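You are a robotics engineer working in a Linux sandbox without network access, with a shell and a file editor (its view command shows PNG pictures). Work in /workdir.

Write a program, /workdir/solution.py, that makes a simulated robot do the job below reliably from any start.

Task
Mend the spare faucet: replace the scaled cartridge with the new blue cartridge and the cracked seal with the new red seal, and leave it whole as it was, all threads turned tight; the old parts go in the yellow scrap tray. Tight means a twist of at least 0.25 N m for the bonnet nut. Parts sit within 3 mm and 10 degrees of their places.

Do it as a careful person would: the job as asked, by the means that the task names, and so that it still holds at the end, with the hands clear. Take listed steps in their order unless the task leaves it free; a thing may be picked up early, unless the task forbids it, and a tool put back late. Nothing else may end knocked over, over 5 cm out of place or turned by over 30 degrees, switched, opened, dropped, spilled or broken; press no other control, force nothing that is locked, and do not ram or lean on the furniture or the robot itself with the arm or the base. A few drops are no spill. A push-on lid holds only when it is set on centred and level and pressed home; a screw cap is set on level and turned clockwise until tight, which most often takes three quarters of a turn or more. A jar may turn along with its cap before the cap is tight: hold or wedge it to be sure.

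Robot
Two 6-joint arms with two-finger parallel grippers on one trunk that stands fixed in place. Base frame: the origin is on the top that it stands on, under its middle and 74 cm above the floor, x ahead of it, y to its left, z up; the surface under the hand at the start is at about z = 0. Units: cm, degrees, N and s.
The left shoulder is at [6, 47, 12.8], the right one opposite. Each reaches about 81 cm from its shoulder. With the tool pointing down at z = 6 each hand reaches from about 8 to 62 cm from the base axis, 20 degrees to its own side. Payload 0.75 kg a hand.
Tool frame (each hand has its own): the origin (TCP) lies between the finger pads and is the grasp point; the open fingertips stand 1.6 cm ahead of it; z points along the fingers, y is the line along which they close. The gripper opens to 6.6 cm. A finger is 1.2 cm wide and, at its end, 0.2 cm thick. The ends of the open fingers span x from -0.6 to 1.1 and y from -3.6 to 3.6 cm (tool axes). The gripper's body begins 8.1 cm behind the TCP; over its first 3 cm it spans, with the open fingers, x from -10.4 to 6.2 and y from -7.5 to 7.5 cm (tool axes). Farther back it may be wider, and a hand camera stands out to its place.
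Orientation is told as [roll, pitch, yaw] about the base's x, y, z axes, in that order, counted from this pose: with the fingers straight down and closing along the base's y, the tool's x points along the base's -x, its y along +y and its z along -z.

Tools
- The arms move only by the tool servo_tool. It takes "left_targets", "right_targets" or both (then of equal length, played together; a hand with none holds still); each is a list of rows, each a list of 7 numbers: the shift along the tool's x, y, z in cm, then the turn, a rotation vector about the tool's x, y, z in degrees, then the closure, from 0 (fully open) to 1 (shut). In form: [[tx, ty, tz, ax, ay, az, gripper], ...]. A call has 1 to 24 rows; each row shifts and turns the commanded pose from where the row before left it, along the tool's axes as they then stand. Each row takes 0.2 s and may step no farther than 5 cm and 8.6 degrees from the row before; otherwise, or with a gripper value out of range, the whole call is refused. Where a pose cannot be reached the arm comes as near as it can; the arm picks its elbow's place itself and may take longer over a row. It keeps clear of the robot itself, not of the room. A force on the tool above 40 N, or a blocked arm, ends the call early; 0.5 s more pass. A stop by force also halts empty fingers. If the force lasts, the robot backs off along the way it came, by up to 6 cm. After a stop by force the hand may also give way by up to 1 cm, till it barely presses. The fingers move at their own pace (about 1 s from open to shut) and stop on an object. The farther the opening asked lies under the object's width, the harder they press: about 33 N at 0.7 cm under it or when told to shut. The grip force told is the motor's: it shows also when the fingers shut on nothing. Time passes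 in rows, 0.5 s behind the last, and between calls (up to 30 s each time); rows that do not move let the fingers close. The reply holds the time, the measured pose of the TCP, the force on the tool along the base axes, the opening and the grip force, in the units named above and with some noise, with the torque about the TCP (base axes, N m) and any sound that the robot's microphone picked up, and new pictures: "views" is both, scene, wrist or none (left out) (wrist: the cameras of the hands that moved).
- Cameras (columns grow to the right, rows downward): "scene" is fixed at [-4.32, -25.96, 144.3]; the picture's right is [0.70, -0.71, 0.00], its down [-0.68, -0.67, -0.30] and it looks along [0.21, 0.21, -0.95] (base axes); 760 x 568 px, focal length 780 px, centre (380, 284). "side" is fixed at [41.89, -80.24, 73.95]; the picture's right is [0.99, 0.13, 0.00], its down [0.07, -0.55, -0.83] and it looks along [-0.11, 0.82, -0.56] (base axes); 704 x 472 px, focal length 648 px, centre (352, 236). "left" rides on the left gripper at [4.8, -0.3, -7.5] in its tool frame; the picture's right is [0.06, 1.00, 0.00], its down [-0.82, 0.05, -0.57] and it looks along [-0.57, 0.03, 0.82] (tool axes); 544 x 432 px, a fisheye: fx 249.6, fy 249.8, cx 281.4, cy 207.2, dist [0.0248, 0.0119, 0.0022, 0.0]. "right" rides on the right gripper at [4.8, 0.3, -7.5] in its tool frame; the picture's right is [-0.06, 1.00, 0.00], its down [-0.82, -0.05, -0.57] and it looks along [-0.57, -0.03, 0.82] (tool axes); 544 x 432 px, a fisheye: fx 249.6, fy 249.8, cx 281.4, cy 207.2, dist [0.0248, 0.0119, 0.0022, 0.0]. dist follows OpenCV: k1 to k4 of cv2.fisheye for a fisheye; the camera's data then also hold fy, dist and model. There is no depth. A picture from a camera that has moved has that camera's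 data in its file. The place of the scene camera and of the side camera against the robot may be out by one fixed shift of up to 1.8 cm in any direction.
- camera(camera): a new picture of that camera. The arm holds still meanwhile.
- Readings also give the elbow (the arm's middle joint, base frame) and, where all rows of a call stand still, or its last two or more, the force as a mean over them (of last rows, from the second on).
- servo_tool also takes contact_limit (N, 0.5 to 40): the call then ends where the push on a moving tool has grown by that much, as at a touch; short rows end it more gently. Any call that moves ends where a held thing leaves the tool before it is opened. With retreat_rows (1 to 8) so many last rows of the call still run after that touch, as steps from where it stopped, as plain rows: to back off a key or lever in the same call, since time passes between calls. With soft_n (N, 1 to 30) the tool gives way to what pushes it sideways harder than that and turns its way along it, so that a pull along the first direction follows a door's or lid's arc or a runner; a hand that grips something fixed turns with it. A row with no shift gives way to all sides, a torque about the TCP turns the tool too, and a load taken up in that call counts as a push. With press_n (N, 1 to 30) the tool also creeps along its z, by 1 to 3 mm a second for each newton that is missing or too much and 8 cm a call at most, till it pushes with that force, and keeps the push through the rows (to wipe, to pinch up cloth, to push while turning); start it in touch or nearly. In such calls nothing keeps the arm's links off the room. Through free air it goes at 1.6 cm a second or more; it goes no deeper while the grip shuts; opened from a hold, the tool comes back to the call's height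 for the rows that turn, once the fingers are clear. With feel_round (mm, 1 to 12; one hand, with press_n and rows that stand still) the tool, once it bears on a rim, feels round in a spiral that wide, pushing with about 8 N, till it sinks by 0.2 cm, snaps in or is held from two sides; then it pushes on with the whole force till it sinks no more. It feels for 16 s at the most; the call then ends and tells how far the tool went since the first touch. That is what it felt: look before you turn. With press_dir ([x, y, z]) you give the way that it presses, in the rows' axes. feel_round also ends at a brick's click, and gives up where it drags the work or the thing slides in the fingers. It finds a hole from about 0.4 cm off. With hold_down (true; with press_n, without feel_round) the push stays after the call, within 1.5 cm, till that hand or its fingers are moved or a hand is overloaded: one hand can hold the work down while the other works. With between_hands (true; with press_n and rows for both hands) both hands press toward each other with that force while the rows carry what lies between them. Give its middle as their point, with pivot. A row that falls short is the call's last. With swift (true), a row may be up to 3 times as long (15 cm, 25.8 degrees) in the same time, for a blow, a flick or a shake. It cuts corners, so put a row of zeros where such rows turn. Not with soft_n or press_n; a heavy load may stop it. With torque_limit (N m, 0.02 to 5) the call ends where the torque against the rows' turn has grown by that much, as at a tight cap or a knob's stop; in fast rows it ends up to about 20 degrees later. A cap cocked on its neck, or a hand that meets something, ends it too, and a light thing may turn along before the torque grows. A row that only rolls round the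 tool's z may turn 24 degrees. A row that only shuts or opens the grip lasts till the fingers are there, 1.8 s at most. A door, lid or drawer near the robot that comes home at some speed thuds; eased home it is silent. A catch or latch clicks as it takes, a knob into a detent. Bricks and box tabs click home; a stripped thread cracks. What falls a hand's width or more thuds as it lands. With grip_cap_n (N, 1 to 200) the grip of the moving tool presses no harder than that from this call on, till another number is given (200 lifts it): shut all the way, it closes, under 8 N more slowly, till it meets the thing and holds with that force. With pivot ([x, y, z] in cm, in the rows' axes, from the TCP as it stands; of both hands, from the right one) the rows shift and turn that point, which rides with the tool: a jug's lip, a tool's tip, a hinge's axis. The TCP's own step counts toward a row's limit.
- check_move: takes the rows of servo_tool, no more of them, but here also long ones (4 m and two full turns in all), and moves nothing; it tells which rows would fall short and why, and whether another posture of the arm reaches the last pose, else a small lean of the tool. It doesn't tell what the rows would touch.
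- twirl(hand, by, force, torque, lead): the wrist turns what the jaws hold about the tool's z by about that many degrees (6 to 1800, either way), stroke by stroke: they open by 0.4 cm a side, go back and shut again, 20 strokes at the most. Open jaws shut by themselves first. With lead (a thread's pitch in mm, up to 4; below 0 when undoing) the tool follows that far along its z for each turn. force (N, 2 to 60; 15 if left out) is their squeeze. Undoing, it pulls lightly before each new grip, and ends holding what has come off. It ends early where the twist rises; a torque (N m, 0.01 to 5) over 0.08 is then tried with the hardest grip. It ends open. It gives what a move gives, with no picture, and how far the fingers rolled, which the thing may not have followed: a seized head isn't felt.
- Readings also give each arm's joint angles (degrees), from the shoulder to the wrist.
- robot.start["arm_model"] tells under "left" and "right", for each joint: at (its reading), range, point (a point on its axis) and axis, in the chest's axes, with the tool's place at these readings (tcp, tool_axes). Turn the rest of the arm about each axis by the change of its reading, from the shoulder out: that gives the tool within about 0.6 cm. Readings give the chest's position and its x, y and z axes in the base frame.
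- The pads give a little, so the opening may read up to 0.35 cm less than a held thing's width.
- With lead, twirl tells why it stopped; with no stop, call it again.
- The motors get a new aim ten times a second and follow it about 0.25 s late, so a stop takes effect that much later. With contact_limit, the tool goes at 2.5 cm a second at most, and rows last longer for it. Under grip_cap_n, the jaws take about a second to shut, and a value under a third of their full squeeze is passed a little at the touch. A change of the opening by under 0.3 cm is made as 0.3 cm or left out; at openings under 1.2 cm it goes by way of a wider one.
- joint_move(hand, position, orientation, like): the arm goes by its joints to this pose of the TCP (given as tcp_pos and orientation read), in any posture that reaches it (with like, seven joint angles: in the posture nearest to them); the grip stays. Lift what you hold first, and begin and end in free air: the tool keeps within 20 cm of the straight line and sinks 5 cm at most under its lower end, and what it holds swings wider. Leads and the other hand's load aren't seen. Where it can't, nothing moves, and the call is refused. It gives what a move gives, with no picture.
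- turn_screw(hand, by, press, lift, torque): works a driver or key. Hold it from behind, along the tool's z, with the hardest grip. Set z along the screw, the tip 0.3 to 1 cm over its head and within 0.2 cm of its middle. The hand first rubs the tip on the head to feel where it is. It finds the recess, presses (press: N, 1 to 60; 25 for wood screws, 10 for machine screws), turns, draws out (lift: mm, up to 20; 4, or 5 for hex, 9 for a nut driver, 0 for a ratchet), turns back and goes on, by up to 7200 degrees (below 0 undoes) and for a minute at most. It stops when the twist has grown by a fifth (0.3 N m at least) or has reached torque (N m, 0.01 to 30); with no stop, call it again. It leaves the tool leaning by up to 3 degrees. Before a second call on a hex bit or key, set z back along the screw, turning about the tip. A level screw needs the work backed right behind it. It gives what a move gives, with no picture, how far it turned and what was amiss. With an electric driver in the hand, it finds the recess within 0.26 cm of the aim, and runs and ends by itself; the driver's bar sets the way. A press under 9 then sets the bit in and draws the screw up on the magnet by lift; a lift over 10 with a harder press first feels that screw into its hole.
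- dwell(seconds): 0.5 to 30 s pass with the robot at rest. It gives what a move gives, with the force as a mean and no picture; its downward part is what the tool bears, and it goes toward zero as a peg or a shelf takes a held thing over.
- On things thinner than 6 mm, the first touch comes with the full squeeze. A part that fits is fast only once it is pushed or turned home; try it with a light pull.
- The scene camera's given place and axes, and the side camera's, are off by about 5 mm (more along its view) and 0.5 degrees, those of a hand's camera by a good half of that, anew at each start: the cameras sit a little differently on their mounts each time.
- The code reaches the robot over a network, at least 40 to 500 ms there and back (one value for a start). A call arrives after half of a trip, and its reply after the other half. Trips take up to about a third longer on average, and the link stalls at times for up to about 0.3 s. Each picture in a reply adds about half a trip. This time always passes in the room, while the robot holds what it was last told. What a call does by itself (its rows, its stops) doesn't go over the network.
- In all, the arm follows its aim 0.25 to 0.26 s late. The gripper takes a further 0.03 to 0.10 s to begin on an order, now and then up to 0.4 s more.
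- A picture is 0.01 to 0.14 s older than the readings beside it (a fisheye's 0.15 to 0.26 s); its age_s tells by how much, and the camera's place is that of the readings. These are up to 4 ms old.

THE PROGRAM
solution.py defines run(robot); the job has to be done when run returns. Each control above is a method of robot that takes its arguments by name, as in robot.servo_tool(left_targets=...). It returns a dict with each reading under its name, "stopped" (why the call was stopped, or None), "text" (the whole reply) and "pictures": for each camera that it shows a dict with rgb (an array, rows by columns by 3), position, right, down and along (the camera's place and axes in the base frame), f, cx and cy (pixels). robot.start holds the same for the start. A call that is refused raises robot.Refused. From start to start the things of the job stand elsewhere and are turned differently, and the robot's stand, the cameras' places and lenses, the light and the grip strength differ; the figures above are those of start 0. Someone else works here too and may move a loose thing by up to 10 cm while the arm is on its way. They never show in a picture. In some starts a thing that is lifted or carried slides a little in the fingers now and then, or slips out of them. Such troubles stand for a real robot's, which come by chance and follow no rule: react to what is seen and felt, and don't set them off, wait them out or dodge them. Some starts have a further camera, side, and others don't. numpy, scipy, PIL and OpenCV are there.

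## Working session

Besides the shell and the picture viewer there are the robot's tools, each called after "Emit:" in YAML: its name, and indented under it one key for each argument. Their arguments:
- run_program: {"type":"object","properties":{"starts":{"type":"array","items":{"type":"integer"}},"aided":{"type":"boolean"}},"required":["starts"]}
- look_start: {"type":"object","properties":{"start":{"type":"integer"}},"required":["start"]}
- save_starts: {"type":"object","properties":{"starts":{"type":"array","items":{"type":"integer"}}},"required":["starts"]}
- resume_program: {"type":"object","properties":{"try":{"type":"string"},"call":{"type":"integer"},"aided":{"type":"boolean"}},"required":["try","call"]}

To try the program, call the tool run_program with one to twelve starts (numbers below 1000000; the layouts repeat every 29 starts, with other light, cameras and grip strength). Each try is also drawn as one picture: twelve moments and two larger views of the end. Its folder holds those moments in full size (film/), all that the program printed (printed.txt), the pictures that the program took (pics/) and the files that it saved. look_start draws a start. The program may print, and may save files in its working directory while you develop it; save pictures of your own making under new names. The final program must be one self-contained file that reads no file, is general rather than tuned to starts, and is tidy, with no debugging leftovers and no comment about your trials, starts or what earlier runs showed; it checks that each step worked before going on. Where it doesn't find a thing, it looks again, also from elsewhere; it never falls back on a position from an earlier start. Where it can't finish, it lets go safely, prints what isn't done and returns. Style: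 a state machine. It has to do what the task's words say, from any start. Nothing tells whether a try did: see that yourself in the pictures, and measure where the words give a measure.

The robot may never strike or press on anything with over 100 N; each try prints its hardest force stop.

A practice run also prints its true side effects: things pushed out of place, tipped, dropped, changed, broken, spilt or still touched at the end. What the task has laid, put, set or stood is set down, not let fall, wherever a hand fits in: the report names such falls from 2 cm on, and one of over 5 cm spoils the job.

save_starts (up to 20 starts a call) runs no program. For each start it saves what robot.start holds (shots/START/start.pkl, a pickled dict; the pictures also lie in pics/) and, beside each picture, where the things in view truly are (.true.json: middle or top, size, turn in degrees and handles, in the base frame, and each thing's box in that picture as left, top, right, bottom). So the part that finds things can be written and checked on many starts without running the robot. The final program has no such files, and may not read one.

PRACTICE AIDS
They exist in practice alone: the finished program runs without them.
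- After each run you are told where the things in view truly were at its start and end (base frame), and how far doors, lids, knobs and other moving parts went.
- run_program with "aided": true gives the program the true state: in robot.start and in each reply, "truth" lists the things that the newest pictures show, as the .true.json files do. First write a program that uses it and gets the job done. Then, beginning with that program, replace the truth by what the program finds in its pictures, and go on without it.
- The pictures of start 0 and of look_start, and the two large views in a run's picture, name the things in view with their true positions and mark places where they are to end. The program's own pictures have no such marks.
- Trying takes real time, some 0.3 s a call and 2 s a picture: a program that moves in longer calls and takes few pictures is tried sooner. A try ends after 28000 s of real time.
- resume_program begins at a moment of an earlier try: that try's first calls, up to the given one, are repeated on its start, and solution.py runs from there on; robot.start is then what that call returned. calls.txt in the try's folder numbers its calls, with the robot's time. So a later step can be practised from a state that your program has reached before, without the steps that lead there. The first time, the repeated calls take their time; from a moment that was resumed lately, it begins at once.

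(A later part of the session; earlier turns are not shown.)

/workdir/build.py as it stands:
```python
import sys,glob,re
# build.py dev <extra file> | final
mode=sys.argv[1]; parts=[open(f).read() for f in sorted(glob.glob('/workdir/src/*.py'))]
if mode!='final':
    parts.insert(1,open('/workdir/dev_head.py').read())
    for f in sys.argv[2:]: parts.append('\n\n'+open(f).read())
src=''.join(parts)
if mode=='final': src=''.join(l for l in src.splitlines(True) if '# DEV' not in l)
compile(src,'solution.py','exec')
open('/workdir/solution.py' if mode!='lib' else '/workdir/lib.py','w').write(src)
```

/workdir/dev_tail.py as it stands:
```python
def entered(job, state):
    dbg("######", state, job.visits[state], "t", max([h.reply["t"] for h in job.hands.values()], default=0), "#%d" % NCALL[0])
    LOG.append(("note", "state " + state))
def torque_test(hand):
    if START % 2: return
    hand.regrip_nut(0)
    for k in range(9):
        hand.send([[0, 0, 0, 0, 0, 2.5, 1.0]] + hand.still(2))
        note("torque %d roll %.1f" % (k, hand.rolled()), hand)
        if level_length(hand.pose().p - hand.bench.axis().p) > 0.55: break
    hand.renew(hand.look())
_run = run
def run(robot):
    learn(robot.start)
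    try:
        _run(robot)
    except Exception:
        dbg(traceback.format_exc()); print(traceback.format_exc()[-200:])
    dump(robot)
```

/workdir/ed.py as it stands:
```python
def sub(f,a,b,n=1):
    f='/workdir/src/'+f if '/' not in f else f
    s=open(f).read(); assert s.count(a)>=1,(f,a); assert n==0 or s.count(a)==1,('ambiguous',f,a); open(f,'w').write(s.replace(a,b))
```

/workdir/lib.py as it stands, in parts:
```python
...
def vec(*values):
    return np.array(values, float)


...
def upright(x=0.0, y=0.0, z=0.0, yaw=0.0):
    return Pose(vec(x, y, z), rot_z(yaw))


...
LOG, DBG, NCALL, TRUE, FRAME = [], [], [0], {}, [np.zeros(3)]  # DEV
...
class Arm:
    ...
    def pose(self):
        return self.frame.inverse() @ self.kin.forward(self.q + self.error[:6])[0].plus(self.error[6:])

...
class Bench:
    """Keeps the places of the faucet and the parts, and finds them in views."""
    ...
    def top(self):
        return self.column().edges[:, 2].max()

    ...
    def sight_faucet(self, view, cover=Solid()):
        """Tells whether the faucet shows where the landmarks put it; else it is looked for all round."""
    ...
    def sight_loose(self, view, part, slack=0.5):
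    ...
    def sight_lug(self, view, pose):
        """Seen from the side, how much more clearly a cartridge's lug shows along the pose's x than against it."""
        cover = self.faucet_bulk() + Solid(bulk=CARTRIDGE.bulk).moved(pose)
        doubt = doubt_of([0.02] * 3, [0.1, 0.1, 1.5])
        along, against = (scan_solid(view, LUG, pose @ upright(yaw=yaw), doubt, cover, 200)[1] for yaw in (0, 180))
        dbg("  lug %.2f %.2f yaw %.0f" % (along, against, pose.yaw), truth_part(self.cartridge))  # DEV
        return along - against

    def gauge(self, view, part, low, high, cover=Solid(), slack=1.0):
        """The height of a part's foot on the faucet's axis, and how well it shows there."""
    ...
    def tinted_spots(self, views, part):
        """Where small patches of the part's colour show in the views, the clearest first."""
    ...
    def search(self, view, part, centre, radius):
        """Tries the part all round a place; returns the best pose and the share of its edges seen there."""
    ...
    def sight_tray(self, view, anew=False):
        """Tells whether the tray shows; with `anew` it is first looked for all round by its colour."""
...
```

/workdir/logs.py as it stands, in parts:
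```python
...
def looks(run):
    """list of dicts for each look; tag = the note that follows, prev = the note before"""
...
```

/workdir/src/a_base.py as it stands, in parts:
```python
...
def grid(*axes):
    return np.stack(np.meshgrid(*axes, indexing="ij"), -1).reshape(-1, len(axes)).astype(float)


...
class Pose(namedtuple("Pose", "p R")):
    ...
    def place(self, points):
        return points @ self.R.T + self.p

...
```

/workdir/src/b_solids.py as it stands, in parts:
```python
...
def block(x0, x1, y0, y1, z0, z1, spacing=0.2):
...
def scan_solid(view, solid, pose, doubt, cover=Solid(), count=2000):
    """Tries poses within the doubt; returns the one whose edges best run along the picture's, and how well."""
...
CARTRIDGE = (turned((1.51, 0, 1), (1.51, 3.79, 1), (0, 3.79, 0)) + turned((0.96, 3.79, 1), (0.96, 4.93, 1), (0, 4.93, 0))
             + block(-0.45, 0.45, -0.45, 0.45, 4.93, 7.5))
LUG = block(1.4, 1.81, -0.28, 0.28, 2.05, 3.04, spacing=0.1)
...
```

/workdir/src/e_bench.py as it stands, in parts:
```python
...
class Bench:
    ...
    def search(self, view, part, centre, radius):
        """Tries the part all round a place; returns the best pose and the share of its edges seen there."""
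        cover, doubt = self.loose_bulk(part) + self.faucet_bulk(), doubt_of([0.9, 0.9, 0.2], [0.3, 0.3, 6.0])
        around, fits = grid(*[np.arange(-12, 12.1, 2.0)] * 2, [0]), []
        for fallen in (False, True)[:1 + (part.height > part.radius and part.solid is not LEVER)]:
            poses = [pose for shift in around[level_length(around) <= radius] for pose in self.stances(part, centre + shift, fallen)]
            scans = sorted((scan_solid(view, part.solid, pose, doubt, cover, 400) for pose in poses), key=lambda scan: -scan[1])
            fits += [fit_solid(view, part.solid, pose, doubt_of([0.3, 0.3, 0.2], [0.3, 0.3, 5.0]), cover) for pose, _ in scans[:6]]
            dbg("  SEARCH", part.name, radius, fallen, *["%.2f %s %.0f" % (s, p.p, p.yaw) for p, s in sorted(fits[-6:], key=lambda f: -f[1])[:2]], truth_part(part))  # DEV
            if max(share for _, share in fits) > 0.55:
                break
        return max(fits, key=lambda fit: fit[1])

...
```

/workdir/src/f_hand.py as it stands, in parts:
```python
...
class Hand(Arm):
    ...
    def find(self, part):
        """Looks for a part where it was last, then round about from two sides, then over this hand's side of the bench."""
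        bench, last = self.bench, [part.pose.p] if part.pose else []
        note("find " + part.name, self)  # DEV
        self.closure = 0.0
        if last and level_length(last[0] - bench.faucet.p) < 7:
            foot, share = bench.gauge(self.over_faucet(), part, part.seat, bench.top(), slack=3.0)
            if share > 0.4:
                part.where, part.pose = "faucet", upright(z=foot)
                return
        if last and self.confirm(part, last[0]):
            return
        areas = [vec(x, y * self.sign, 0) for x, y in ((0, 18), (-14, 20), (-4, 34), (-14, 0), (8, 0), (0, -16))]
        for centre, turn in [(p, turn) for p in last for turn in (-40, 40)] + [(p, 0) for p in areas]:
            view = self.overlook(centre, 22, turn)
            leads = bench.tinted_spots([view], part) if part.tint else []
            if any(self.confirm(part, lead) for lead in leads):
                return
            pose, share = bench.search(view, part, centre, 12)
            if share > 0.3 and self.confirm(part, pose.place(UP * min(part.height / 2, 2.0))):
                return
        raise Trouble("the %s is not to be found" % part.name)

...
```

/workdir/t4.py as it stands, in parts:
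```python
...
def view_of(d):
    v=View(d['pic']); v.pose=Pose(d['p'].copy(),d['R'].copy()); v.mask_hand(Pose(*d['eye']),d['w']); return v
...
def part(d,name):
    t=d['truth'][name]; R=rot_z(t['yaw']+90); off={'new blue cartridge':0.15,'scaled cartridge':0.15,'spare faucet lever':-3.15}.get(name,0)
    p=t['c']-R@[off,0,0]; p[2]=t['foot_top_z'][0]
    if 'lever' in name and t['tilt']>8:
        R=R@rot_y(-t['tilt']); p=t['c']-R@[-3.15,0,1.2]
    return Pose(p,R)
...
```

```bash
cd /workdir; python3 build.py lib; cat t4.py | head -30; cat > t7.py <<'E'
import lib as L,logs,numpy as np,t4,time,sys
from lib import *
b=Bench(); D=logs.looks('007_start3')
class A: pass
def view(d):
    v=t4.view_of(d); v.marks=np.zeros(3); L.TRUE.clear(); L.TRUE.update({n:dict(t,new=n in d['now']) for n,t in d['truth'].items()}); return v
def first(tag,k=0): return [d for d in D if d['tag']==tag][k]
t0=time.time()
v=view(D[0]); print(b.sight_tray(v,True)); print(b.sight_faucet(view(first('over lever'))),time.time()-t0)
b.lever.where=b.dome.where=None
v=view(first('over nut')); print(b.sight_faucet(v), b.gauge(v,b.nut,10.3,10.3),b.gauge(v,b.nut,10.3,b.top(),slack=3.),b.gauge(v,b.dome,9.9,b.top(),slack=3.),b.gauge(v,b.lever,14.6,b.top(),slack=3.),time.time()-t0)
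b.nut.where=None
v=view(first('over seal')); print(b.sight_faucet(v),b.gauge(v,b.nut,10.3,b.top(),slack=3.),b.gauge(v,b.old_seal,12.27,b.top(),slack=3.),b.gauge(v,b.old_cartridge,8.45,9.65))
b.old_seal.where=b.old_cartridge.where=None
for d in D:
    if d['tag'] in('cracked down','cracked parked','nut parked'): v=view(d); print(d['tag'],b.sight_tray(v),b.sight_tray(v,True))
v=view(first('at blue cart')); t0=time.time(); print(b.tinted_spots([v],b.cartridge)); p,s=b.search(v,b.cartridge,vec(5,-12,0),3); print(time.time()-t0); b.search(v,b.cartridge,vec(0,-16,0),12); b.search(v,b.nut,vec(0,-16,0),12);b.search(v,b.seal,vec(0,-16,0),12);b.search(v,b.lever,vec(0,-16,0),12);print(time.time()-t0)
b.cartridge.where,b.cartridge.pose='loose',p
v=view(first('at blue cart',2)); b.sight_loose(v,b.cartridge); [b.sight_lug(v,b.cartridge.pose@upright(yaw=y)) for y in (0,90)]
E
python3 t7.py
```

```text
# precision of faucet + held part against truth
import lib as L,logs,numpy as np,time,sys,mont,collections
from lib import *
RUNS=['007_start3','007_start5','007_start6','007_start7','007_start20','007_start25']
SH=dict(lever=(LEVER,14.6,'spare faucet lever'),dome=(DOME,9.9,'faucet dome'),nut=(NUT,10.3,'bonnet nut'),seal=(SEAL,12.27,'new red seal'),cart=(CARTRIDGE,8.45,'new blue cartridge'))
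def view_of(d):
    v=View(d['pic']); v.pose=Pose(d['p'].copy(),d['R'].copy()); v.mask_hand(Pose(*d['eye']),d['w']); return v
def bodypose(d):
    b=d['truth']['spare faucet body']; R=rot_z(b['yaw']+90); return Pose((b['c']+R@[1.5,0,0])*[1,1,0],R)
def part(d,name):
    t=d['truth'][name]; R=rot_z(t['yaw']+90); off={'new blue cartridge':0.15,'scaled cartridge':0.15,'spare faucet lever':-3.15}.get(name,0)
    p=t['c']-R@[off,0,0]; p[2]=t['foot_top_z'][0]
    if 'lever' in name and t['tilt']>8:
        R=R@rot_y(-t['tilt']); p=t['c']-R@[-3.15,0,1.2]
    return Pose(p,R)
def stack(names):
    s=BODY
    for n in names: s=s+SH[n][0].moved(upright(z=SH[n][1]))
    return s
def held_cases():
    for run in RUNS:
        for d in logs.looks(run):
            g=d['tag'] or ''
            for key,k,under in (('blue cart','cart',[]),('red seal','seal',['cart']),('nut','nut',['cart','seal']),('dome','dome',['cart','nut']),('lever','lever',['cart','dome'])):
                if g in(key+' aligned',) and SH[k][2] in d['now']: yield d,k,under
if __name__=='__main__':
    rs=np.random.RandomState(1); ims=[]; ST=collections.defaultdict(list)
    for d,k,under in held_cases():
        v=view_of(d); F=bodypose(d); P=part(d,SH[k][2]); tool=v.pose@Pose(*d['eye']).inverse(); t0=time.time()
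        v.pose,Fs,told,cnt=fit_landmarks(v,np.diag(np.r_[.3,.3,.3,np.radians([1,1,1])]**2),F,SH[k][0].moved(P)); tool=v.pose@Pose(*d['eye']).inverse()
  TRAY [ 7.96 20.4   0.  ] -1.14109754652047 0.5794966
  loose tray 0.51 [ 8.27 20.87  0.82] -0/0 moved [ 0.31  0.47 -0.05] T [ 8.  20.5  0.9] 0/0
True
  faucet 0.57 [0. 0.] 0.0 shift [ 0.02 -0.02 -0.03] T [0. 0.] 0
True 0.35965704917907715
  faucet 0.55 [0. 0.] 0.0 shift [-0.21 -0.06 -0.06] T [0. 0.] 0
  gauge bonnet nut 0.61 [-0.01  0.01 10.32] tilt 0.2 T [ 0.   0.  10.3] 0/0
  gauge bonnet nut 0.61 [-0.01  0.01 10.32] tilt 0.3 T [ 0.   0.  10.3] 0/0
  gauge dome 0.23 [0.3  0.11 9.82] tilt 2.1 T [-1.7 32.9  0. ] 26/0
  gauge lever 0.14 [-0.15 -0.24 15.39] tilt 2.5 T [-1.46 12.78 -0.4 ] -4/11
True (np.float64(10.316898776527891), 0.6120857000350952) (np.float64(10.324489781696798), 0.6058558821678162) (np.float64(9.816995980109239), 0.2277550995349884) (np.float64(15.385892011515041), 0.14360621571540833) 0.7246010303497314
  faucet 0.50 [0. 0.] 0.0 shift [-0.11 -0.11  0.05] T [ 0.1 -0.1] 0
  gauge bonnet nut 0.20 [ 0.12 -0.15 10.38] tilt 2.6 T(old) [-7.5 19.1  0.9] 155/0
  gauge cracked seal 0.40 [-0.2   0.41 12.04] tilt 0.8 T [ 0.1 -0.1 12.3] 0/0
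  gauge scaled cartridge 0.49 [ 0.01 -0.    8.43] tilt 0.5 T [ 0.05 -0.1   8.5 ] 1/0
True (np.float64(10.38033436898014), 0.19592279195785522) (np.float64(12.043829052956669), 0.39900898933410645) (np.float64(8.434977959511585), 0.4921073317527771)
  loose tray 0.64 [ 8.54 20.61  0.73] 2/0 moved [ 0.27 -0.26 -0.09] T [ 8.  20.5  0.9] 0/0
  TRAY [-6.75 22.46  0.  ] -3.42329263956141 0.28363234
nut parked True False
  loose tray 0.66 [ 8.47 20.39  0.7 ] -0/0 moved [-0.07 -0.22 -0.04] T [ 8.  20.5  0.9] 0/0
  TRAY [ 9.3  20.62  0.  ] 2.28219509304094 0.43012422
  loose tray 0.66 [ 8.47 20.39  0.7 ] -0/0 moved [-0.83 -0.23 -0.17] T [ 8.  20.5  0.9] 0/0
cracked down True True
  loose tray 0.57 [ 8.25 20.39  0.6 ] 0/0 moved [-0.22 -0.   -0.1 ] T [ 8.  20.5  0.9] 0/0
  TRAY [ 8.08 20.62  0.  ] -2.28219509304094 0.5543105
  loose tray 0.59 [ 8.2  20.6   0.73] 0/0 moved [ 0.12 -0.01 -0.14] T [ 8.  20.5  0.9] 0/0
cracked parked True True
  spots new cartridge [0.05] [[  5.2 -12.    2.3]] T [  4.93 -11.97   0.9 ] -61/0
[array([  5.2, -12. ,   2.3])]
  SEARCH new cartridge 3 False 0.69 [  5.06 -11.95   0.67] 44 0.68 [  4.97 -12.05   0.86] 38 T [  4.93 -11.97   0.9 ] -61/0
0.19320249557495117
  SEARCH new cartridge 12 False 0.68 [  4.96 -12.07   0.86] 41 0.67 [  4.98 -12.06   0.84] 29 T [  4.93 -11.97   0.9 ] -61/0
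  SEARCH bonnet nut 12 False 0.24 [  6.16 -11.69   0.66] -8 0.24 [  6.12 -11.75   0.8 ] -6 T [-7.5 19.1  0.9] 155/0
  SEARCH bonnet nut 12 True 0.40 [ 0.42 -3.31  6.01] -265 0.40 [ 0.45 -3.42  6.07] -262 T [-7.5 19.1  0.9] 155/0
  SEARCH new seal 12 False 0.37 [  6.94 -10.09   0.82] -6 0.37 [ 7.14 -9.84  0.33] -7 T [ -4.  -24.    1.7] -180/0
  SEARCH lever 12 False 0.42 [ 5.77 -6.93  1.27] -100 0.37 [ 6.19 -6.43  1.05] -11 T [-1.46 12.78 -0.4 ] -4/11
12.223267078399658
  loose new cartridge 0.56 [  4.93 -12.07   0.94] 35/1 moved [-0.13 -0.12  0.27] T [  4.93 -11.97   0.9 ] -61/0
  lug 0.00 -0.00 yaw 35 T [  4.93 -11.97   0.9 ] -61/0
  lug -0.26 0.40 yaw -235 T [  4.93 -11.97   0.9 ] -61/0
```

```bash
cd /workdir; python3 - <<'E'
from ed import sub
sub('b_solids.py','block(-0.45, 0.45, -0.45, 0.45, 4.93, 7.5))','block(-0.45, 0.45, -0.45, 0.45, 4.93, 7.5, spacing=0.11))')
sub('f_hand.py','''        if share > 0.4:
            part.where, part.pose = "loose", pose
        return share > 0.4''','''        if share > 0.45:
            part.where, part.pose = "loose", pose
        return share > 0.45''')
sub('e_bench.py','''            scans = sorted((scan_solid(view, part.solid, pose, doubt, cover, 400) for pose in poses), key=lambda scan: -scan[1])
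''','''            poses = [pose for pose in poses if not any(test(pose.place(part.points)).any() for test in cover.bulk)]
            scans = sorted((scan_solid(view, part.solid, pose, doubt, cover, 400) for pose in poses), key=lambda scan: -scan[1])
''')
sub('e_bench.py','''        around, fits = grid(*[np.arange(-12, 12.1, 2.0)] * 2, [0]), []''','''        around, fits = grid(*[np.arange(-12, 12.1, 2.0)] * 2, [0]), [(upright(*centre), 0.0)]''')
E
python3 build.py lib; python3 t7.py | tail -13;  python3 build.py dev dev_tail.py
```

```text
  spots new cartridge [0.05] [[  5.2 -12.    2.3]] T [  4.93 -11.97   0.9 ] -61/0
[array([  5.2, -12. ,   2.3])]
  SEARCH new cartridge 3 False 0.69 [  5.06 -11.96   0.68] 43 0.66 [  4.99 -12.03   0.81] 33 T [  4.93 -11.97   0.9 ] -61/0
0.22503352165222168
  SEARCH new cartridge 12 False 0.66 [  4.96 -12.07   0.85] 41 0.66 [  5.05 -11.98   0.7 ] 35 T [  4.93 -11.97   0.9 ] -61/0
  SEARCH bonnet nut 12 False 0.24 [  6.16 -11.69   0.66] -8 0.24 [  6.12 -11.75   0.8 ] -6 T [-7.5 19.1  0.9] 155/0
  SEARCH bonnet nut 12 True 0.40 [ 0.45 -3.42  6.07] -262 0.40 [  6.01 -12.74   3.27] -212 T [-7.5 19.1  0.9] 155/0
  SEARCH new seal 12 False 0.37 [ 7.14 -9.84  0.33] -7 0.36 [  6.97 -10.06   0.76] -7 T [ -4.  -24.    1.7] -180/0
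  SEARCH lever 12 False 0.35 [ 5.61 -8.12  0.95] -6 0.33 [ 5.46 -8.26  1.18] -6 T [-1.46 12.78 -0.4 ] -4/11
10.000500679016113
  loose new cartridge 0.61 [  4.92 -12.07   0.95] 33/1 moved [-0.14 -0.11  0.27] T [  4.93 -11.97   0.9 ] -61/0
  lug 0.00 -0.00 yaw 33 T [  4.93 -11.97   0.9 ] -61/0
  lug -0.24 0.40 yaw -237 T [  4.93 -11.97   0.9 ] -61/0
```

Emit:
run_program:
  starts: [3,23,8,4,9,15,0,2,6,17,26,20]
  aided: true

```text
start 3: the program ran to its end; ended at 629 s after 334 calls; force stops 1, the hardest at 40 N; side effects: none; picture: runs/008_start3/film.png
truly, at the start (base frame, cm): new blue cartridge middle [39.5, -7.1, 4.7], turned -151.0 degrees; new red seal middle [30.5, -19.0, 1.9], turned 90.0 degrees; faucet dome middle [34.5, 5.0, 12.0], turned -90.0 degrees; spare faucet lever middle [31.3, 5.0, 15.8], turned -90.0 degrees; yellow scrap tray inside top [42.5, 25.5, 1.3], turned 90.0 degrees; spare faucet body middle [33.0, 5.0, 6.1], turned -90.0 degrees; yellow scrap tray middle [42.5, 25.5, 2.2], turned -90.0 degrees; faucet parts board middle [36.5, 5.0, 1.2], turned -90.0 degrees; dental floss pack middle [40.5, 47.0, 1.2], turned -98.0 degrees; faucet leaflet middle [63.5, 3.2, 13.3], turned -88.0 degrees
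truly, at the end (base frame, cm): new blue cartridge middle [34.8, 5.2, 12.2], turned -90.0 degrees; new red seal middle [34.6, 5.2, 12.5], turned -46.0 degrees; faucet dome middle [34.6, 5.1, 12.0], turned -84.0 degrees; spare faucet lever middle [31.4, 5.1, 15.8], turned -90.0 degrees; scaled cartridge middle [41.4, 28.9, 5.1], turned -26.0 degrees; cracked seal middle [44.0, 24.8, 1.5], turned -59.0 degrees; yellow scrap tray inside top [42.6, 25.5, 1.3], turned 90.0 degrees; blue t-shirt middle [33.3, -55.6, 3.2], its own corners (two of the hem, then the upper outer ends) [[25.4, -56.0, 0.1], [32.6, -55.2, 0.1], [38.3, -65.4, 0.1], [27.8, -47.9, 0.1]], the middle of its top edge [41.7, -57.8, 0.5], 21% lying open; dental floss pack middle [40.5, 47.0, 1.2], turned -98.0 degrees; yellow scrap tray middle [42.6, 25.5, 2.2], turned -90.0 degrees; spare faucet body middle [33.1, 5.1, 6.1], turned -90.0 degrees
scrap the cracked seal: the tray is not where it was
fit the new seal: the right hand was held up on its way
The faucet is mended.

start 23: the program ran to its end; ended at 666 s after 398 calls; force stops 0; side effects: none; picture: runs/008_start23/film.png
truly, at the start (base frame, cm): new blue cartridge middle [23.3, -27.9, 4.7], turned -116.0 degrees; new red seal middle [30.5, -34.0, 1.9], turned 90.0 degrees; faucet dome middle [34.5, -10.0, 12.0], turned -90.0 degrees; spare faucet lever middle [31.3, -10.0, 15.8], turned -90.0 degrees; scaled cartridge middle [34.7, -10.0, 12.2], turned -90.0 degrees; yellow scrap tray inside top [42.5, 10.5, 1.3], turned 90.0 degrees; spare faucet body middle [33.0, -10.0, 6.1], turned -90.0 degrees; faucet parts board middle [36.5, -10.0, 1.2], turned -90.0 degrees; dental floss pack middle [40.5,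 32.0, 1.2], turned -98.0 degrees; faucet leaflet middle [64.3, -7.4, 13.3], turned -90.0 degrees
truly, at the end (base frame, cm): new blue cartridge middle [34.7, -10.2, 12.2], turned -94.0 degrees; new red seal middle [34.6, -10.2, 12.5], turned 110.0 degrees; faucet dome middle [34.6, -10.1, 12.0], turned -99.0 degrees; spare faucet lever middle [31.4, -10.3, 15.8], turned -87.0 degrees; scaled cartridge middle [40.7, 14.0, 5.1], turned -44.0 degrees; cracked seal middle [42.9, 9.7, 1.5], turned -45.0 degrees; yellow scrap tray inside top [42.6, 10.5, 1.3], turned 90.0 degrees; dental floss pack middle [40.5, 32.0, 1.2], turned -98.0 degrees; blue t-shirt middle [33.3, -70.6, 3.2], its own corners (two of the hem, then the upper outer ends) [[25.4, -71.0, 0.1], [32.6, -70.2, 0.1], [38.2, -80.4, 0.1], [27.8, -62.9, 0.1]], the middle of its top edge [41.7, -72.9, 0.5], 21% lying open; spare faucet body middle [33.1, -10.1, 6.1], turned -91.0 degrees; faucet parts board middle [36.5, -10.0, 1.2], turned -90.0 degrees; yellow scrap tray middle [42.6, 10.5, 2.2], turned -90.0 degrees
fit the new seal: the right hand was held up on its way
The faucet is mended.

start 8: the program ran to its end; ended at 246 s after 172 calls; force stops 0; side effects: none; picture: runs/008_start8/film.png
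truly, at the start (base frame, cm): new blue cartridge middle [11.7, -18.7, 1.6], turned -90.0 degrees; new red seal middle [25.5, -24.0, 1.9], turned 90.0 degrees; faucet dome middle [29.5, 0.0, 12.0], turned -90.0 degrees; spare faucet lever middle [26.3, 0.0, 15.8], turned -90.0 degrees; yellow scrap tray inside top [37.5, 20.5, 1.3], turned 90.0 degrees; spare faucet body middle [28.0, 0.0, 6.1], turned -90.0 degrees; faucet parts board middle [31.5, 0.0, 1.2], turned -90.0 degrees; yellow scrap tray middle [37.5, 20.5, 2.2], turned -90.0 degrees; faucet leaflet middle [58.0, 0.8, 13.3], turned -93.0 degrees; dental floss pack middle [35.5, 42.0, 1.2], turned -98.0 degrees
truly, at the end (base frame, cm): new blue cartridge middle [11.7, -18.7, 1.6], turned -90.0 degrees; new red seal middle [25.5, -24.0, 1.9], turned 90.0 degrees; bonnet nut middle [29.4, 25.4, 2.3], turned 80.0 degrees; faucet dome middle [22.0, 25.1, 3.0], turned -81.0 degrees; spare faucet lever middle [25.1, 14.6, 1.7], turned 176.0 degrees; scaled cartridge middle [36.3, 23.8, 5.1], turned -39.0 degrees; cracked seal middle [39.0, 20.1, 1.5], turned -38.0 degrees; yellow scrap tray inside top [37.6, 20.4, 1.3], turned 90.0 degrees; dental floss pack middle [35.5, 42.0, 1.2], turned -98.0 degrees; blue t-shirt middle [28.3, -60.6, 3.2], its own corners (two of the hem, then the upper outer ends) [[20.4, -61.0, 0.1], [27.6, -60.2, 0.1], [33.3, -70.4, 0.1], [22.8, -52.9, 0.1]], the middle of its top edge [36.7, -62.8, 0.5], 21% lying open; yellow scrap tray middle [37.6, 20.4, 2.2], turned -90.0 degrees
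get the new cartridge ready: the right hand cannot get at the new cartridge
get the new cartridge ready: the right hand cannot get at the new cartridge
get the new cartridge ready: the right hand cannot get at the new cartridge
get the new cartridge ready: the right hand cannot get at the new cartridge
get the new cartridge ready: the right hand cannot get at the new cartridge
get the new cartridge ready: the right hand cannot get at the new cartridge
get the new cartridge ready: the right hand cannot get at the new cartridge
Not done: get the new cartridge ready; fit the new cartridge; fit the new seal; put the nut on; tighten the nut; put the dome on; put the lever on; check the work

start 4: the program ran to its end; ended at 219 s after 138 calls; force stops 0; side effects: none; picture: runs/008_start4/film.png
truly, at the start (base frame, cm): new blue cartridge middle [17.6, -18.0, 1.4], turned 84.0 degrees; new red seal middle [30.5, -19.0, 1.9], turned 90.0 degrees; faucet dome middle [34.5, 5.0, 12.0], turned -90.0 degrees; spare faucet lever middle [31.3, 5.0, 15.8], turned -90.0 degrees; yellow scrap tray inside top [42.5, 25.5, 1.3], turned 90.0 degrees; spare faucet body middle [33.0, 5.0, 6.1], turned -90.0 degrees; faucet parts board middle [36.5, 5.0, 1.2], turned -90.0 degrees; yellow scrap tray middle [42.5, 25.5, 2.2], turned -90.0 degrees; faucet leaflet middle [61.3, 5.6, 13.3], turned -90.0 degrees
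truly, at the end (base frame, cm): new blue cartridge middle [17.6, -18.0, 1.4], turned 84.0 degrees; new red seal middle [30.5, -19.0, 1.9], turned 90.0 degrees; bonnet nut middle [34.7, 28.8, 2.3], turned 129.0 degrees; faucet dome middle [26.9, 30.3, 3.0], turned -72.0 degrees; spare faucet lever middle [30.9, 20.2, 1.7], turned -139.0 degrees; scaled cartridge middle [40.9, 28.9, 5.1], turned -27.0 degrees; cracked seal middle [43.7, 25.1, 1.5], turned -61.0 degrees; yellow scrap tray inside top [42.6, 25.5, 1.3], turned 90.0 degrees; blue t-shirt middle [33.3, -55.6, 3.2], its own corners (two of the hem, then the upper outer ends) [[25.4, -56.0, 0.1], [32.6, -55.2, 0.1], [38.3, -65.4, 0.1], [27.8, -47.9, 0.1]], the middle of its top edge [41.7, -57.8, 0.5], 21% lying open; dental floss pack middle [40.5, 47.0, 1.2], turned -98.0 degrees; yellow scrap tray middle [42.6, 25.5, 2.2], turned -90.0 degrees; spare faucet body middle [33.0, 5.0, 6.1], turned -90.0 degrees
get the new cartridge ready: the right hand cannot get at the new cartridge
get the new cartridge ready: the right hand cannot get at the new cartridge
get the new cartridge ready: the right hand cannot get at the new cartridge
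get the new cartridge ready: the right hand cannot get at the new cartridge
get the new cartridge ready: the right hand cannot get at the new cartridge
get the new cartridge ready: the right hand cannot get at the new cartridge
get the new cartridge ready: the right hand cannot get at the new cartridge
Not done: get the new cartridge ready; fit the new cartridge; fit the new seal; put the nut on; tighten the nut; put the dome on; put the lever on; check the work

start 9: the program ran to its end; ended at 262 s after 126 calls; force stops 0; side effects: none; picture: runs/008_start9/film.png
truly, at the start (base frame, cm): new blue cartridge middle [20.3, -13.7, 4.7], turned 95.0 degrees; new red seal middle [25.5, -24.0, 1.9], turned 90.0 degrees; faucet dome middle [29.5, 0.0, 12.0], turned -90.0 degrees; spare faucet lever middle [26.3, 0.0, 15.8], turned -90.0 degrees; yellow scrap tray inside top [37.5, 20.5, 1.3], turned 90.0 degrees; spare faucet body middle [28.0, 0.0, 6.1], turned -90.0 degrees; faucet parts board middle [31.5, 0.0, 1.2], turned -90.0 degrees; yellow scrap tray middle [37.5, 20.5, 2.2], turned -90.0 degrees; faucet leaflet middle [57.5, 1.3, 13.3], turned -89.0 degrees; dental floss pack middle [35.5, 42.0, 1.2], turned -98.0 degrees
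truly, at the end (base frame, cm): new blue cartridge middle [20.3, -13.7, 4.7], turned 95.0 degrees; new red seal middle [25.5, -24.0, 1.9], turned 90.0 degrees; bonnet nut middle [29.2, 16.6, 2.3], turned -138.0 degrees; faucet dome middle [21.9, 25.3, 3.0], turned -80.0 degrees; spare faucet lever middle [24.9, 15.7, 1.7], turned -149.0 degrees; scaled cartridge middle [29.7, 0.1, 12.3], turned -91.0 degrees; cracked seal middle [29.6, 0.1, 12.5], turned -92.0 degrees; yellow scrap tray inside top [37.5, 20.5, 1.3], turned 90.0 degrees; dental floss pack middle [35.5, 42.0, 1.2], turned -98.0 degrees; blue t-shirt middle [28.3, -60.6, 3.2], its own corners (two of the hem, then the upper outer ends) [[20.4, -61.0, 0.1], [27.6, -60.2, 0.1], [33.3, -70.4, 0.1], [22.8, -52.9, 0.1]], the middle of its top edge [36.7, -62.8, 0.5], 21% lying open; yellow scrap tray middle [37.5, 20.5, 2.2], turned -90.0 degrees
take the nut off: the bonnet nut slipped from the hand
scrap the cracked seal: the cracked seal slipped from the hand
scrap the cracked seal: the left hand cannot get at the cracked seal
scrap the cracked seal: the left hand cannot get at the cracked seal
scrap the cracked seal: the left hand cannot get at the cracked seal
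scrap the cracked seal: the left hand cannot get at the cracked seal
scrap the cracked seal: the left hand cannot get at the cracked seal
scrap the cracked seal: the left hand cannot get at the cracked seal
Not done: scrap the cracked seal; scrap the scaled cartridge; get the new cartridge ready; fit the new cartridge; fit the new seal; put the nut on; tighten the nut; put the dome on; put the lever on; check the work

start 15: the program ran to its end; ended at 489 s after 312 calls; force stops 0; side effects: none; picture: runs/008_start15/film.png
truly, at the start (base frame, cm): new blue cartridge middle [30.8, -1.7, 4.7], turned 66.0 degrees; new red seal middle [30.5, -14.0, 1.9], turned 90.0 degrees; faucet dome middle [34.5, 10.0, 12.0], turned -90.0 degrees; spare faucet lever middle [31.3, 10.0, 15.8], turned -90.0 degrees; yellow scrap tray inside top [42.5, 30.5, 1.3], turned 90.0 degrees; blue t-shirt middle [33.3, -50.6, 3.2], its own corners (two of the hem, then the upper outer ends) [[25.4, -51.0, 0.1], [32.6, -50.2, 0.1], [38.2, -60.4, 0.1], [27.8, -42.9, 0.1]], the middle of its top edge [41.7, -52.9, 0.5], 21% lying open; spare faucet body middle [33.0, 10.0, 6.1], turned -90.0 degrees; yellow scrap tray middle [42.5, 30.5, 2.2], turned -90.0 degrees; faucet parts board middle [36.5, 10.0, 1.2], turned -90.0 degrees; dental floss pack middle [40.5, 52.0, 1.2], turned -98.0 degrees; faucet leaflet middle [64.6, 9.2, 13.3], turned -90.0 degrees
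truly, at the end (base frame, cm): new blue cartridge middle [34.7, 10.3, 12.2], turned -89.0 degrees; new red seal middle [34.5, 10.3, 12.5], turned 82.0 degrees; bonnet nut middle [34.5, 10.3, 11.6], turned -94.0 degrees; faucet dome middle [34.5, 10.3, 12.0], turned -94.0 degrees; spare faucet lever middle [30.3, 25.2, 1.7], turned -129.0 degrees; scaled cartridge middle [41.3, 34.0, 5.1], turned -20.0 degrees; cracked seal middle [43.0, 30.1, 1.5], turned -55.0 degrees; yellow scrap tray inside top [42.6, 30.5, 1.3], turned 90.0 degrees; blue t-shirt middle [33.3, -50.6, 3.2], its own corners (two of the hem, then the upper outer ends) [[25.4, -51.0, 0.1], [32.6, -50.2, 0.1], [38.2, -60.4, 0.1], [27.8, -42.9, 0.1]], the middle of its top edge [41.7, -52.9, 0.5], 21% lying open; dental floss pack middle [40.5, 52.0, 1.2], turned -98.0 degrees; yellow scrap tray middle [42.6, 30.5, 2.2], turned -90.0 degrees; spare faucet body middle [33.0, 10.3, 6.1], turned -89.0 degrees; faucet parts board middle [36.5, 10.0, 1.2], turned -90.0 degrees
put the lever on: the left hand cannot get at the lever
put the lever on: the left hand cannot get at the lever
put the lever on: the left hand cannot get at the lever
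put the lever on: the left hand cannot get at the lever
put the lever on: the left hand cannot get at the lever
put the lever on: the left hand cannot get at the lever
put the lever on: the left hand cannot get at the lever
Not done: put the lever on; check the work

start 0: the program ran to its end; ended at 292 s after 170 calls; force stops 0; side effects: none; picture: runs/008_start0/film.png
truly, at the start (base frame, cm): new blue cartridge middle [25.0, -24.6, 3.8], turned 138.0 degrees; new red seal middle [30.5, -14.0, 1.9], turned 90.0 degrees; faucet dome middle [34.5, 10.0, 12.0], turned -90.0 degrees; spare faucet lever middle [31.3, 10.0, 15.8], turned -90.0 degrees; yellow scrap tray inside top [42.5, 30.5, 1.3], turned 90.0 degrees; blue t-shirt middle [33.3, -50.6, 3.2], its own corners (two of the hem, then the upper outer ends) [[25.4, -51.0, 0.1], [32.6, -50.2, 0.1], [38.2, -60.4, 0.1], [27.8, -42.9, 0.1]], the middle of its top edge [41.7, -52.9, 0.5], 21% lying open; spare faucet body middle [33.0, 10.0, 6.1], turned -90.0 degrees; faucet parts board middle [36.5, 10.0, 1.2], turned -90.0 degrees; yellow scrap tray middle [42.5, 30.5, 2.2], turned -90.0 degrees; faucet leaflet middle [62.7, 10.2, 13.3], turned -86.0 degrees; dental floss pack middle [40.5, 52.0, 1.2], turned -98.0 degrees
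truly, at the end (base frame, cm): new blue cartridge middle [25.0, -24.6, 3.8], turned 138.0 degrees; new red seal middle [30.5, -14.0, 1.9], turned 90.0 degrees; bonnet nut middle [45.2, 19.9, 2.3], turned 43.0 degrees; faucet dome middle [27.0, 35.2, 3.0], turned -67.0 degrees; spare faucet lever middle [30.5, 26.0, 1.7], turned -163.0 degrees; scaled cartridge middle [41.3, 33.9, 5.1], turned -20.0 degrees; cracked seal middle [43.2, 30.2, 1.5], turned -55.0 degrees; yellow scrap tray inside top [42.6, 30.5, 1.3], turned 90.0 degrees; blue t-shirt middle [33.3, -50.6, 3.2], its own corners (two of the hem, then the upper outer ends) [[25.4, -51.0, 0.1], [32.6, -50.2, 0.1], [38.2, -60.4, 0.1], [27.8, -42.9, 0.1]], the middle of its top edge [41.7, -52.9, 0.5], 21% lying open; dental floss pack middle [40.5, 52.0, 1.2], turned -98.0 degrees; yellow scrap tray middle [42.6, 30.5, 2.2], turned -90.0 degrees; spare faucet body middle [33.1, 10.1, 6.1], turned -90.0 degrees; faucet parts board middle [36.5, 10.0, 1.2], turned -90.0 degrees
fit the new cartridge: the right hand was held up on its way
fit the new cartridge: the right hand cannot get at the new cartridge
fit the new cartridge: the right hand cannot get at the new cartridge
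fit the new cartridge: the right hand cannot get at the new cartridge
fit the new cartridge: the right hand cannot get at the new cartridge
fit the new cartridge: the right hand cannot get at the new cartridge
fit the new cartridge: the right hand cannot get at the new cartridge
Not done: fit the new cartridge; fit the new seal; put the nut on; tighten the nut; put the dome on; put the lever on; check the work

start 2: the program ran to its end; ended at 263 s after 182 calls; force stops 5, the hardest at 53 N; side effects: fc old cartridge is still touched; picture: runs/008_start2/film.png
truly, at the start (base frame, cm): new blue cartridge middle [36.7, -20.5, 4.7], turned -109.0 degrees; new red seal middle [30.5, -29.0, 1.9], turned 90.0 degrees; faucet dome middle [34.5, -5.0, 12.0], turned -90.0 degrees; spare faucet lever middle [31.4, -5.0, 15.8], turned -90.0 degrees; yellow scrap tray inside top [42.5, 15.5, 1.3], turned 90.0 degrees; spare faucet body middle [33.0, -5.0, 6.1], turned -90.0 degrees; faucet parts board middle [36.5, -5.0, 1.2], turned -90.0 degrees; yellow scrap tray middle [42.5, 15.5, 2.2], turned -90.0 degrees; faucet leaflet middle [61.8, -5.2, 13.3], turned -91.0 degrees; dental floss pack middle [40.5, 37.0, 1.2], turned -98.0 degrees
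truly, at the end (base frame, cm): new blue cartridge middle [36.7, -20.5, 4.7], turned -109.0 degrees; new red seal middle [30.5, -29.0, 1.9], turned 90.0 degrees; bonnet nut middle [34.6, -30.3, 2.3], turned 31.0 degrees; faucet dome middle [27.3, -23.2, 3.0], turned -97.0 degrees; spare faucet lever middle [43.6, -30.2, 1.7], turned -65.0 degrees; scaled cartridge middle [25.6, 41.5, 24.3], turned -122.0 degrees; cracked seal middle [28.5, 41.4, 22.2], turned -103.0 degrees; yellow scrap tray inside top [42.6, 15.4, 1.3], turned 90.0 degrees; dental floss pack middle [40.5, 37.0, 1.2], turned -98.0 degrees; blue t-shirt middle [33.3, -65.6, 3.2], its own corners (two of the hem, then the upper outer ends) [[25.4, -66.0, 0.1], [32.6, -65.2, 0.1], [38.3, -75.4, 0.1], [27.8, -57.9, 0.1]], the middle of its top edge [41.7, -67.8, 0.5], 21% lying open; yellow scrap tray middle [42.6, 15.4, 2.2], turned -90.0 degrees; spare faucet body middle [33.2, -5.3, 6.1], turned -92.0 degrees
scrap the cracked seal: the cracked seal slipped from the hand
scrap the cracked seal: the cracked seal is not seen in the tray
scrap the cracked seal: the left hand was held up
scrap the cracked seal: the left hand was held up
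scrap the cracked seal: the left hand was held up
scrap the cracked seal: the left hand was held up
scrap the cracked seal: the left hand was held up
while letting go: the cracked seal does not come down on its spot
Not done: scrap the cracked seal; scrap the scaled cartridge; get the new cartridge ready; fit the new cartridge; fit the new seal; put the nut on; tighten the nut; put the dome on; put the lever on; check the work

start 6: the program ran to its end; ended at 521 s after 376 calls; force stops 0; side effects: none; picture: runs/008_start6/film.png
truly, at the start (base frame, cm): new blue cartridge middle [21.8, -4.6, 4.7], turned -80.0 degrees; new red seal middle [25.5, -14.0, 1.9], turned 90.0 degrees; faucet dome middle [29.5, 10.0, 12.0], turned -90.0 degrees; spare faucet lever middle [26.3, 10.0, 15.8], turned -90.0 degrees; scaled cartridge middle [29.7, 10.0, 12.2], turned -90.0 degrees; yellow scrap tray inside top [37.5, 30.5, 1.3], turned 90.0 degrees; blue t-shirt middle [28.3, -50.6, 3.2], its own corners (two of the hem, then the upper outer ends) [[20.4, -51.0, 0.1], [27.6, -50.2, 0.1], [33.2, -60.4, 0.1], [22.8, -42.9, 0.1]], the middle of its top edge [36.7, -52.9, 0.5], 21% lying open; yellow scrap tray middle [37.5, 30.5, 2.2], turned -90.0 degrees; dental floss pack middle [35.5, 52.0, 1.2], turned -98.0 degrees; spare faucet body middle [28.0, 10.0, 6.1], turned -90.0 degrees; faucet parts board middle [31.5, 10.0, 1.2], turned -90.0 degrees; faucet leaflet middle [58.5, 9.7, 13.3], turned -92.0 degrees
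truly, at the end (base frame, cm): new blue cartridge middle [29.7, 10.1, 12.2], turned -89.0 degrees; new red seal middle [29.5, 10.0, 12.5], turned 107.0 degrees; faucet dome middle [29.6, 10.1, 12.0], turned -82.0 degrees; spare faucet lever middle [26.4, 10.0, 15.8], turned -89.0 degrees; scaled cartridge middle [36.3, 27.1, 5.1], turned -36.0 degrees; cracked seal middle [39.0, 30.1, 1.5], turned -60.0 degrees; yellow scrap tray inside top [37.6, 30.5, 1.3], turned 90.0 degrees; blue t-shirt middle [28.3, -50.6, 3.2], its own corners (two of the hem, then the upper outer ends) [[20.4, -51.0, 0.1], [27.6, -50.2, 0.1], [33.2, -60.4, 0.1], [22.8, -42.9, 0.1]], the middle of its top edge [36.7, -52.9, 0.5], 21% lying open; dental floss pack middle [35.5, 52.0, 1.2], turned -98.0 degrees; yellow scrap tray middle [37.6, 30.5, 2.2], turned -90.0 degrees; spare faucet body middle [28.1, 10.1, 6.1], turned -90.0 degrees; faucet parts board middle [31.5, 10.0, 1.2], turned -90.0 degrees
The faucet is mended.

start 17: the program ran to its end; ended at 550 s after 366 calls; force stops 0; side effects: none; picture: runs/008_start17/film.png
truly, at the start (base frame, cm): new blue cartridge middle [30.0, -25.1, 4.7], turned 95.0 degrees; new red seal middle [25.5, -24.0, 1.9], turned 90.0 degrees; faucet dome middle [29.5, 0.0, 12.0], turned -90.0 degrees; spare faucet lever middle [26.3, 0.0, 15.8], turned -90.0 degrees; yellow scrap tray inside top [37.5, 20.5, 1.3], turned 90.0 degrees; spare faucet body middle [28.0, 0.0, 6.1], turned -90.0 degrees; faucet parts board middle [31.5, 0.0, 1.2], turned -90.0 degrees; yellow scrap tray middle [37.5, 20.5, 2.2], turned -90.0 degrees; faucet leaflet middle [57.7, 3.7, 13.3], turned -94.0 degrees
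truly, at the end (base frame, cm): new blue cartridge middle [29.6, 0.1, 12.2], turned -89.0 degrees; new red seal middle [29.5, 0.1, 12.5], turned 106.0 degrees; faucet dome middle [29.5, 0.1, 12.0], turned -99.0 degrees; spare faucet lever middle [26.4, -0.1, 15.8], turned -87.0 degrees; scaled cartridge middle [40.0, 23.9, 5.1], turned -34.0 degrees; cracked seal middle [37.0, 19.8, 1.5], turned -38.0 degrees; yellow scrap tray inside top [37.6, 20.4, 1.3], turned 90.0 degrees; dental floss pack middle [35.5, 42.0, 1.2], turned -98.0 degrees; blue t-shirt middle [28.3, -60.6, 3.2], its own corners (two of the hem, then the upper outer ends) [[20.4, -61.0, 0.1], [27.6, -60.2, 0.1], [33.3, -70.4, 0.1], [22.8, -52.9, 0.1]], the middle of its top edge [36.7, -62.8, 0.5], 21% lying open; yellow scrap tray middle [37.6, 20.4, 2.2], turned -90.0 degrees
fit the new seal: the new seal is not where it was
put the lever on: the left hand was held up
The faucet is mended.

start 26: the program ran to its end; ended at 689 s after 420 calls; force stops 0; side effects: none; picture: runs/008_start26/film.png
truly, at the start (base frame, cm): new blue cartridge middle [8.5, -22.9, 3.8], turned -62.0 degrees; new red seal middle [25.5, -24.0, 1.9], turned 90.0 degrees; faucet dome middle [29.5, 0.0, 12.0], turned -90.0 degrees; spare faucet lever middle [26.3, 0.0, 15.8], turned -90.0 degrees; yellow scrap tray inside top [37.5, 20.5, 1.3], turned 90.0 degrees; spare faucet body middle [28.0, 0.0, 6.1], turned -90.0 degrees; faucet parts board middle [31.5, 0.0, 1.2], turned -90.0 degrees; yellow scrap tray middle [37.5, 20.5, 2.2], turned -90.0 degrees; faucet leaflet middle [58.6, -0.8, 13.3], turned -88.0 degrees; dental floss pack middle [35.5, 42.0, 1.2], turned -98.0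 degrees
truly, at the end (base frame, cm): new blue cartridge middle [29.8, 0.1, 12.2], turned -88.0 degrees; new red seal middle [29.7, 0.1, 12.5], turned 111.0 degrees; faucet dome middle [29.6, 0.1, 12.0], turned -93.0 degrees; spare faucet lever middle [26.5, 0.0, 15.8], turned -88.0 degrees; scaled cartridge middle [37.1, 17.9, 5.1], turned -46.0 degrees; cracked seal middle [37.3, 22.8, 1.5], turned -102.0 degrees; yellow scrap tray inside top [37.6, 20.5, 1.3], turned 90.0 degrees; dental floss pack middle [35.5, 42.0, 1.2], turned -98.0 degrees; blue t-shirt middle [28.3, -60.6, 3.2], its own corners (two of the hem, then the upper outer ends) [[20.4, -61.0, 0.1], [27.6, -60.2, 0.1], [33.3, -70.4, 0.1], [22.8, -52.9, 0.1]], the middle of its top edge [36.7, -62.8, 0.5], 21% lying open; yellow scrap tray middle [37.6, 20.5, 2.2], turned -90.0 degrees
scrap the cracked seal: the cracked seal slipped from the hand
scrap the cracked seal: the cracked seal is not seen in the tray
scrap the scaled cartridge: the tray is not where it was
scrap the scaled cartridge: the tray is not where it was
The faucet is mended.

start 20: the program ran to its end; ended at 593 s after 399 calls; force stops 0; side effects: none; picture: runs/008_start20/film.png
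truly, at the start (base frame, cm): new blue cartridge middle [27.9, -12.2, 4.7], turned -26.0 degrees; new red seal middle [25.5, -24.0, 1.9], turned 90.0 degrees; faucet dome middle [29.5, 0.0, 12.0], turned -90.0 degrees; spare faucet lever middle [26.3, 0.0, 15.8], turned -90.0 degrees; yellow scrap tray inside top [37.5, 20.5, 1.3], turned 90.0 degrees; spare faucet body middle [28.0, 0.0, 6.1], turned -90.0 degrees; faucet parts board middle [31.5, 0.0, 1.2], turned -90.0 degrees; yellow scrap tray middle [37.5, 20.5, 2.2], turned -90.0 degrees; faucet leaflet middle [59.2, 3.9, 13.3], turned -89.0 degrees; dental floss pack middle [35.5, 42.0, 1.2], turned -98.0 degrees
truly, at the end (base frame, cm): new blue cartridge middle [29.6, 0.1, 12.2], turned -88.0 degrees; new red seal middle [29.4, 0.1, 12.5], turned 105.0 degrees; faucet dome middle [29.5, 0.1, 12.0], turned -93.0 degrees; spare faucet lever middle [26.3, 0.0, 15.8], turned -88.0 degrees; scaled cartridge middle [40.1, 23.8, 5.1], turned -34.0 degrees; cracked seal middle [37.0, 19.9, 1.5], turned -39.0 degrees; yellow scrap tray inside top [37.6, 20.4, 1.3], turned 90.0 degrees; dental floss pack middle [35.5, 42.0, 1.2], turned -98.0 degrees; blue t-shirt middle [28.3, -60.6, 3.2], its own corners (two of the hem, then the upper outer ends) [[20.4, -61.0, 0.1], [27.6, -60.2, 0.1], [33.3, -70.4, 0.1], [22.8, -52.9, 0.1]], the middle of its top edge [36.7, -62.8, 0.5], 21% lying open; yellow scrap tray middle [37.6, 20.4, 2.2], turned -90.0 degrees
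put the lever on: the left hand was held up
put the lever on: the left hand was held up
The faucet is mended.
```

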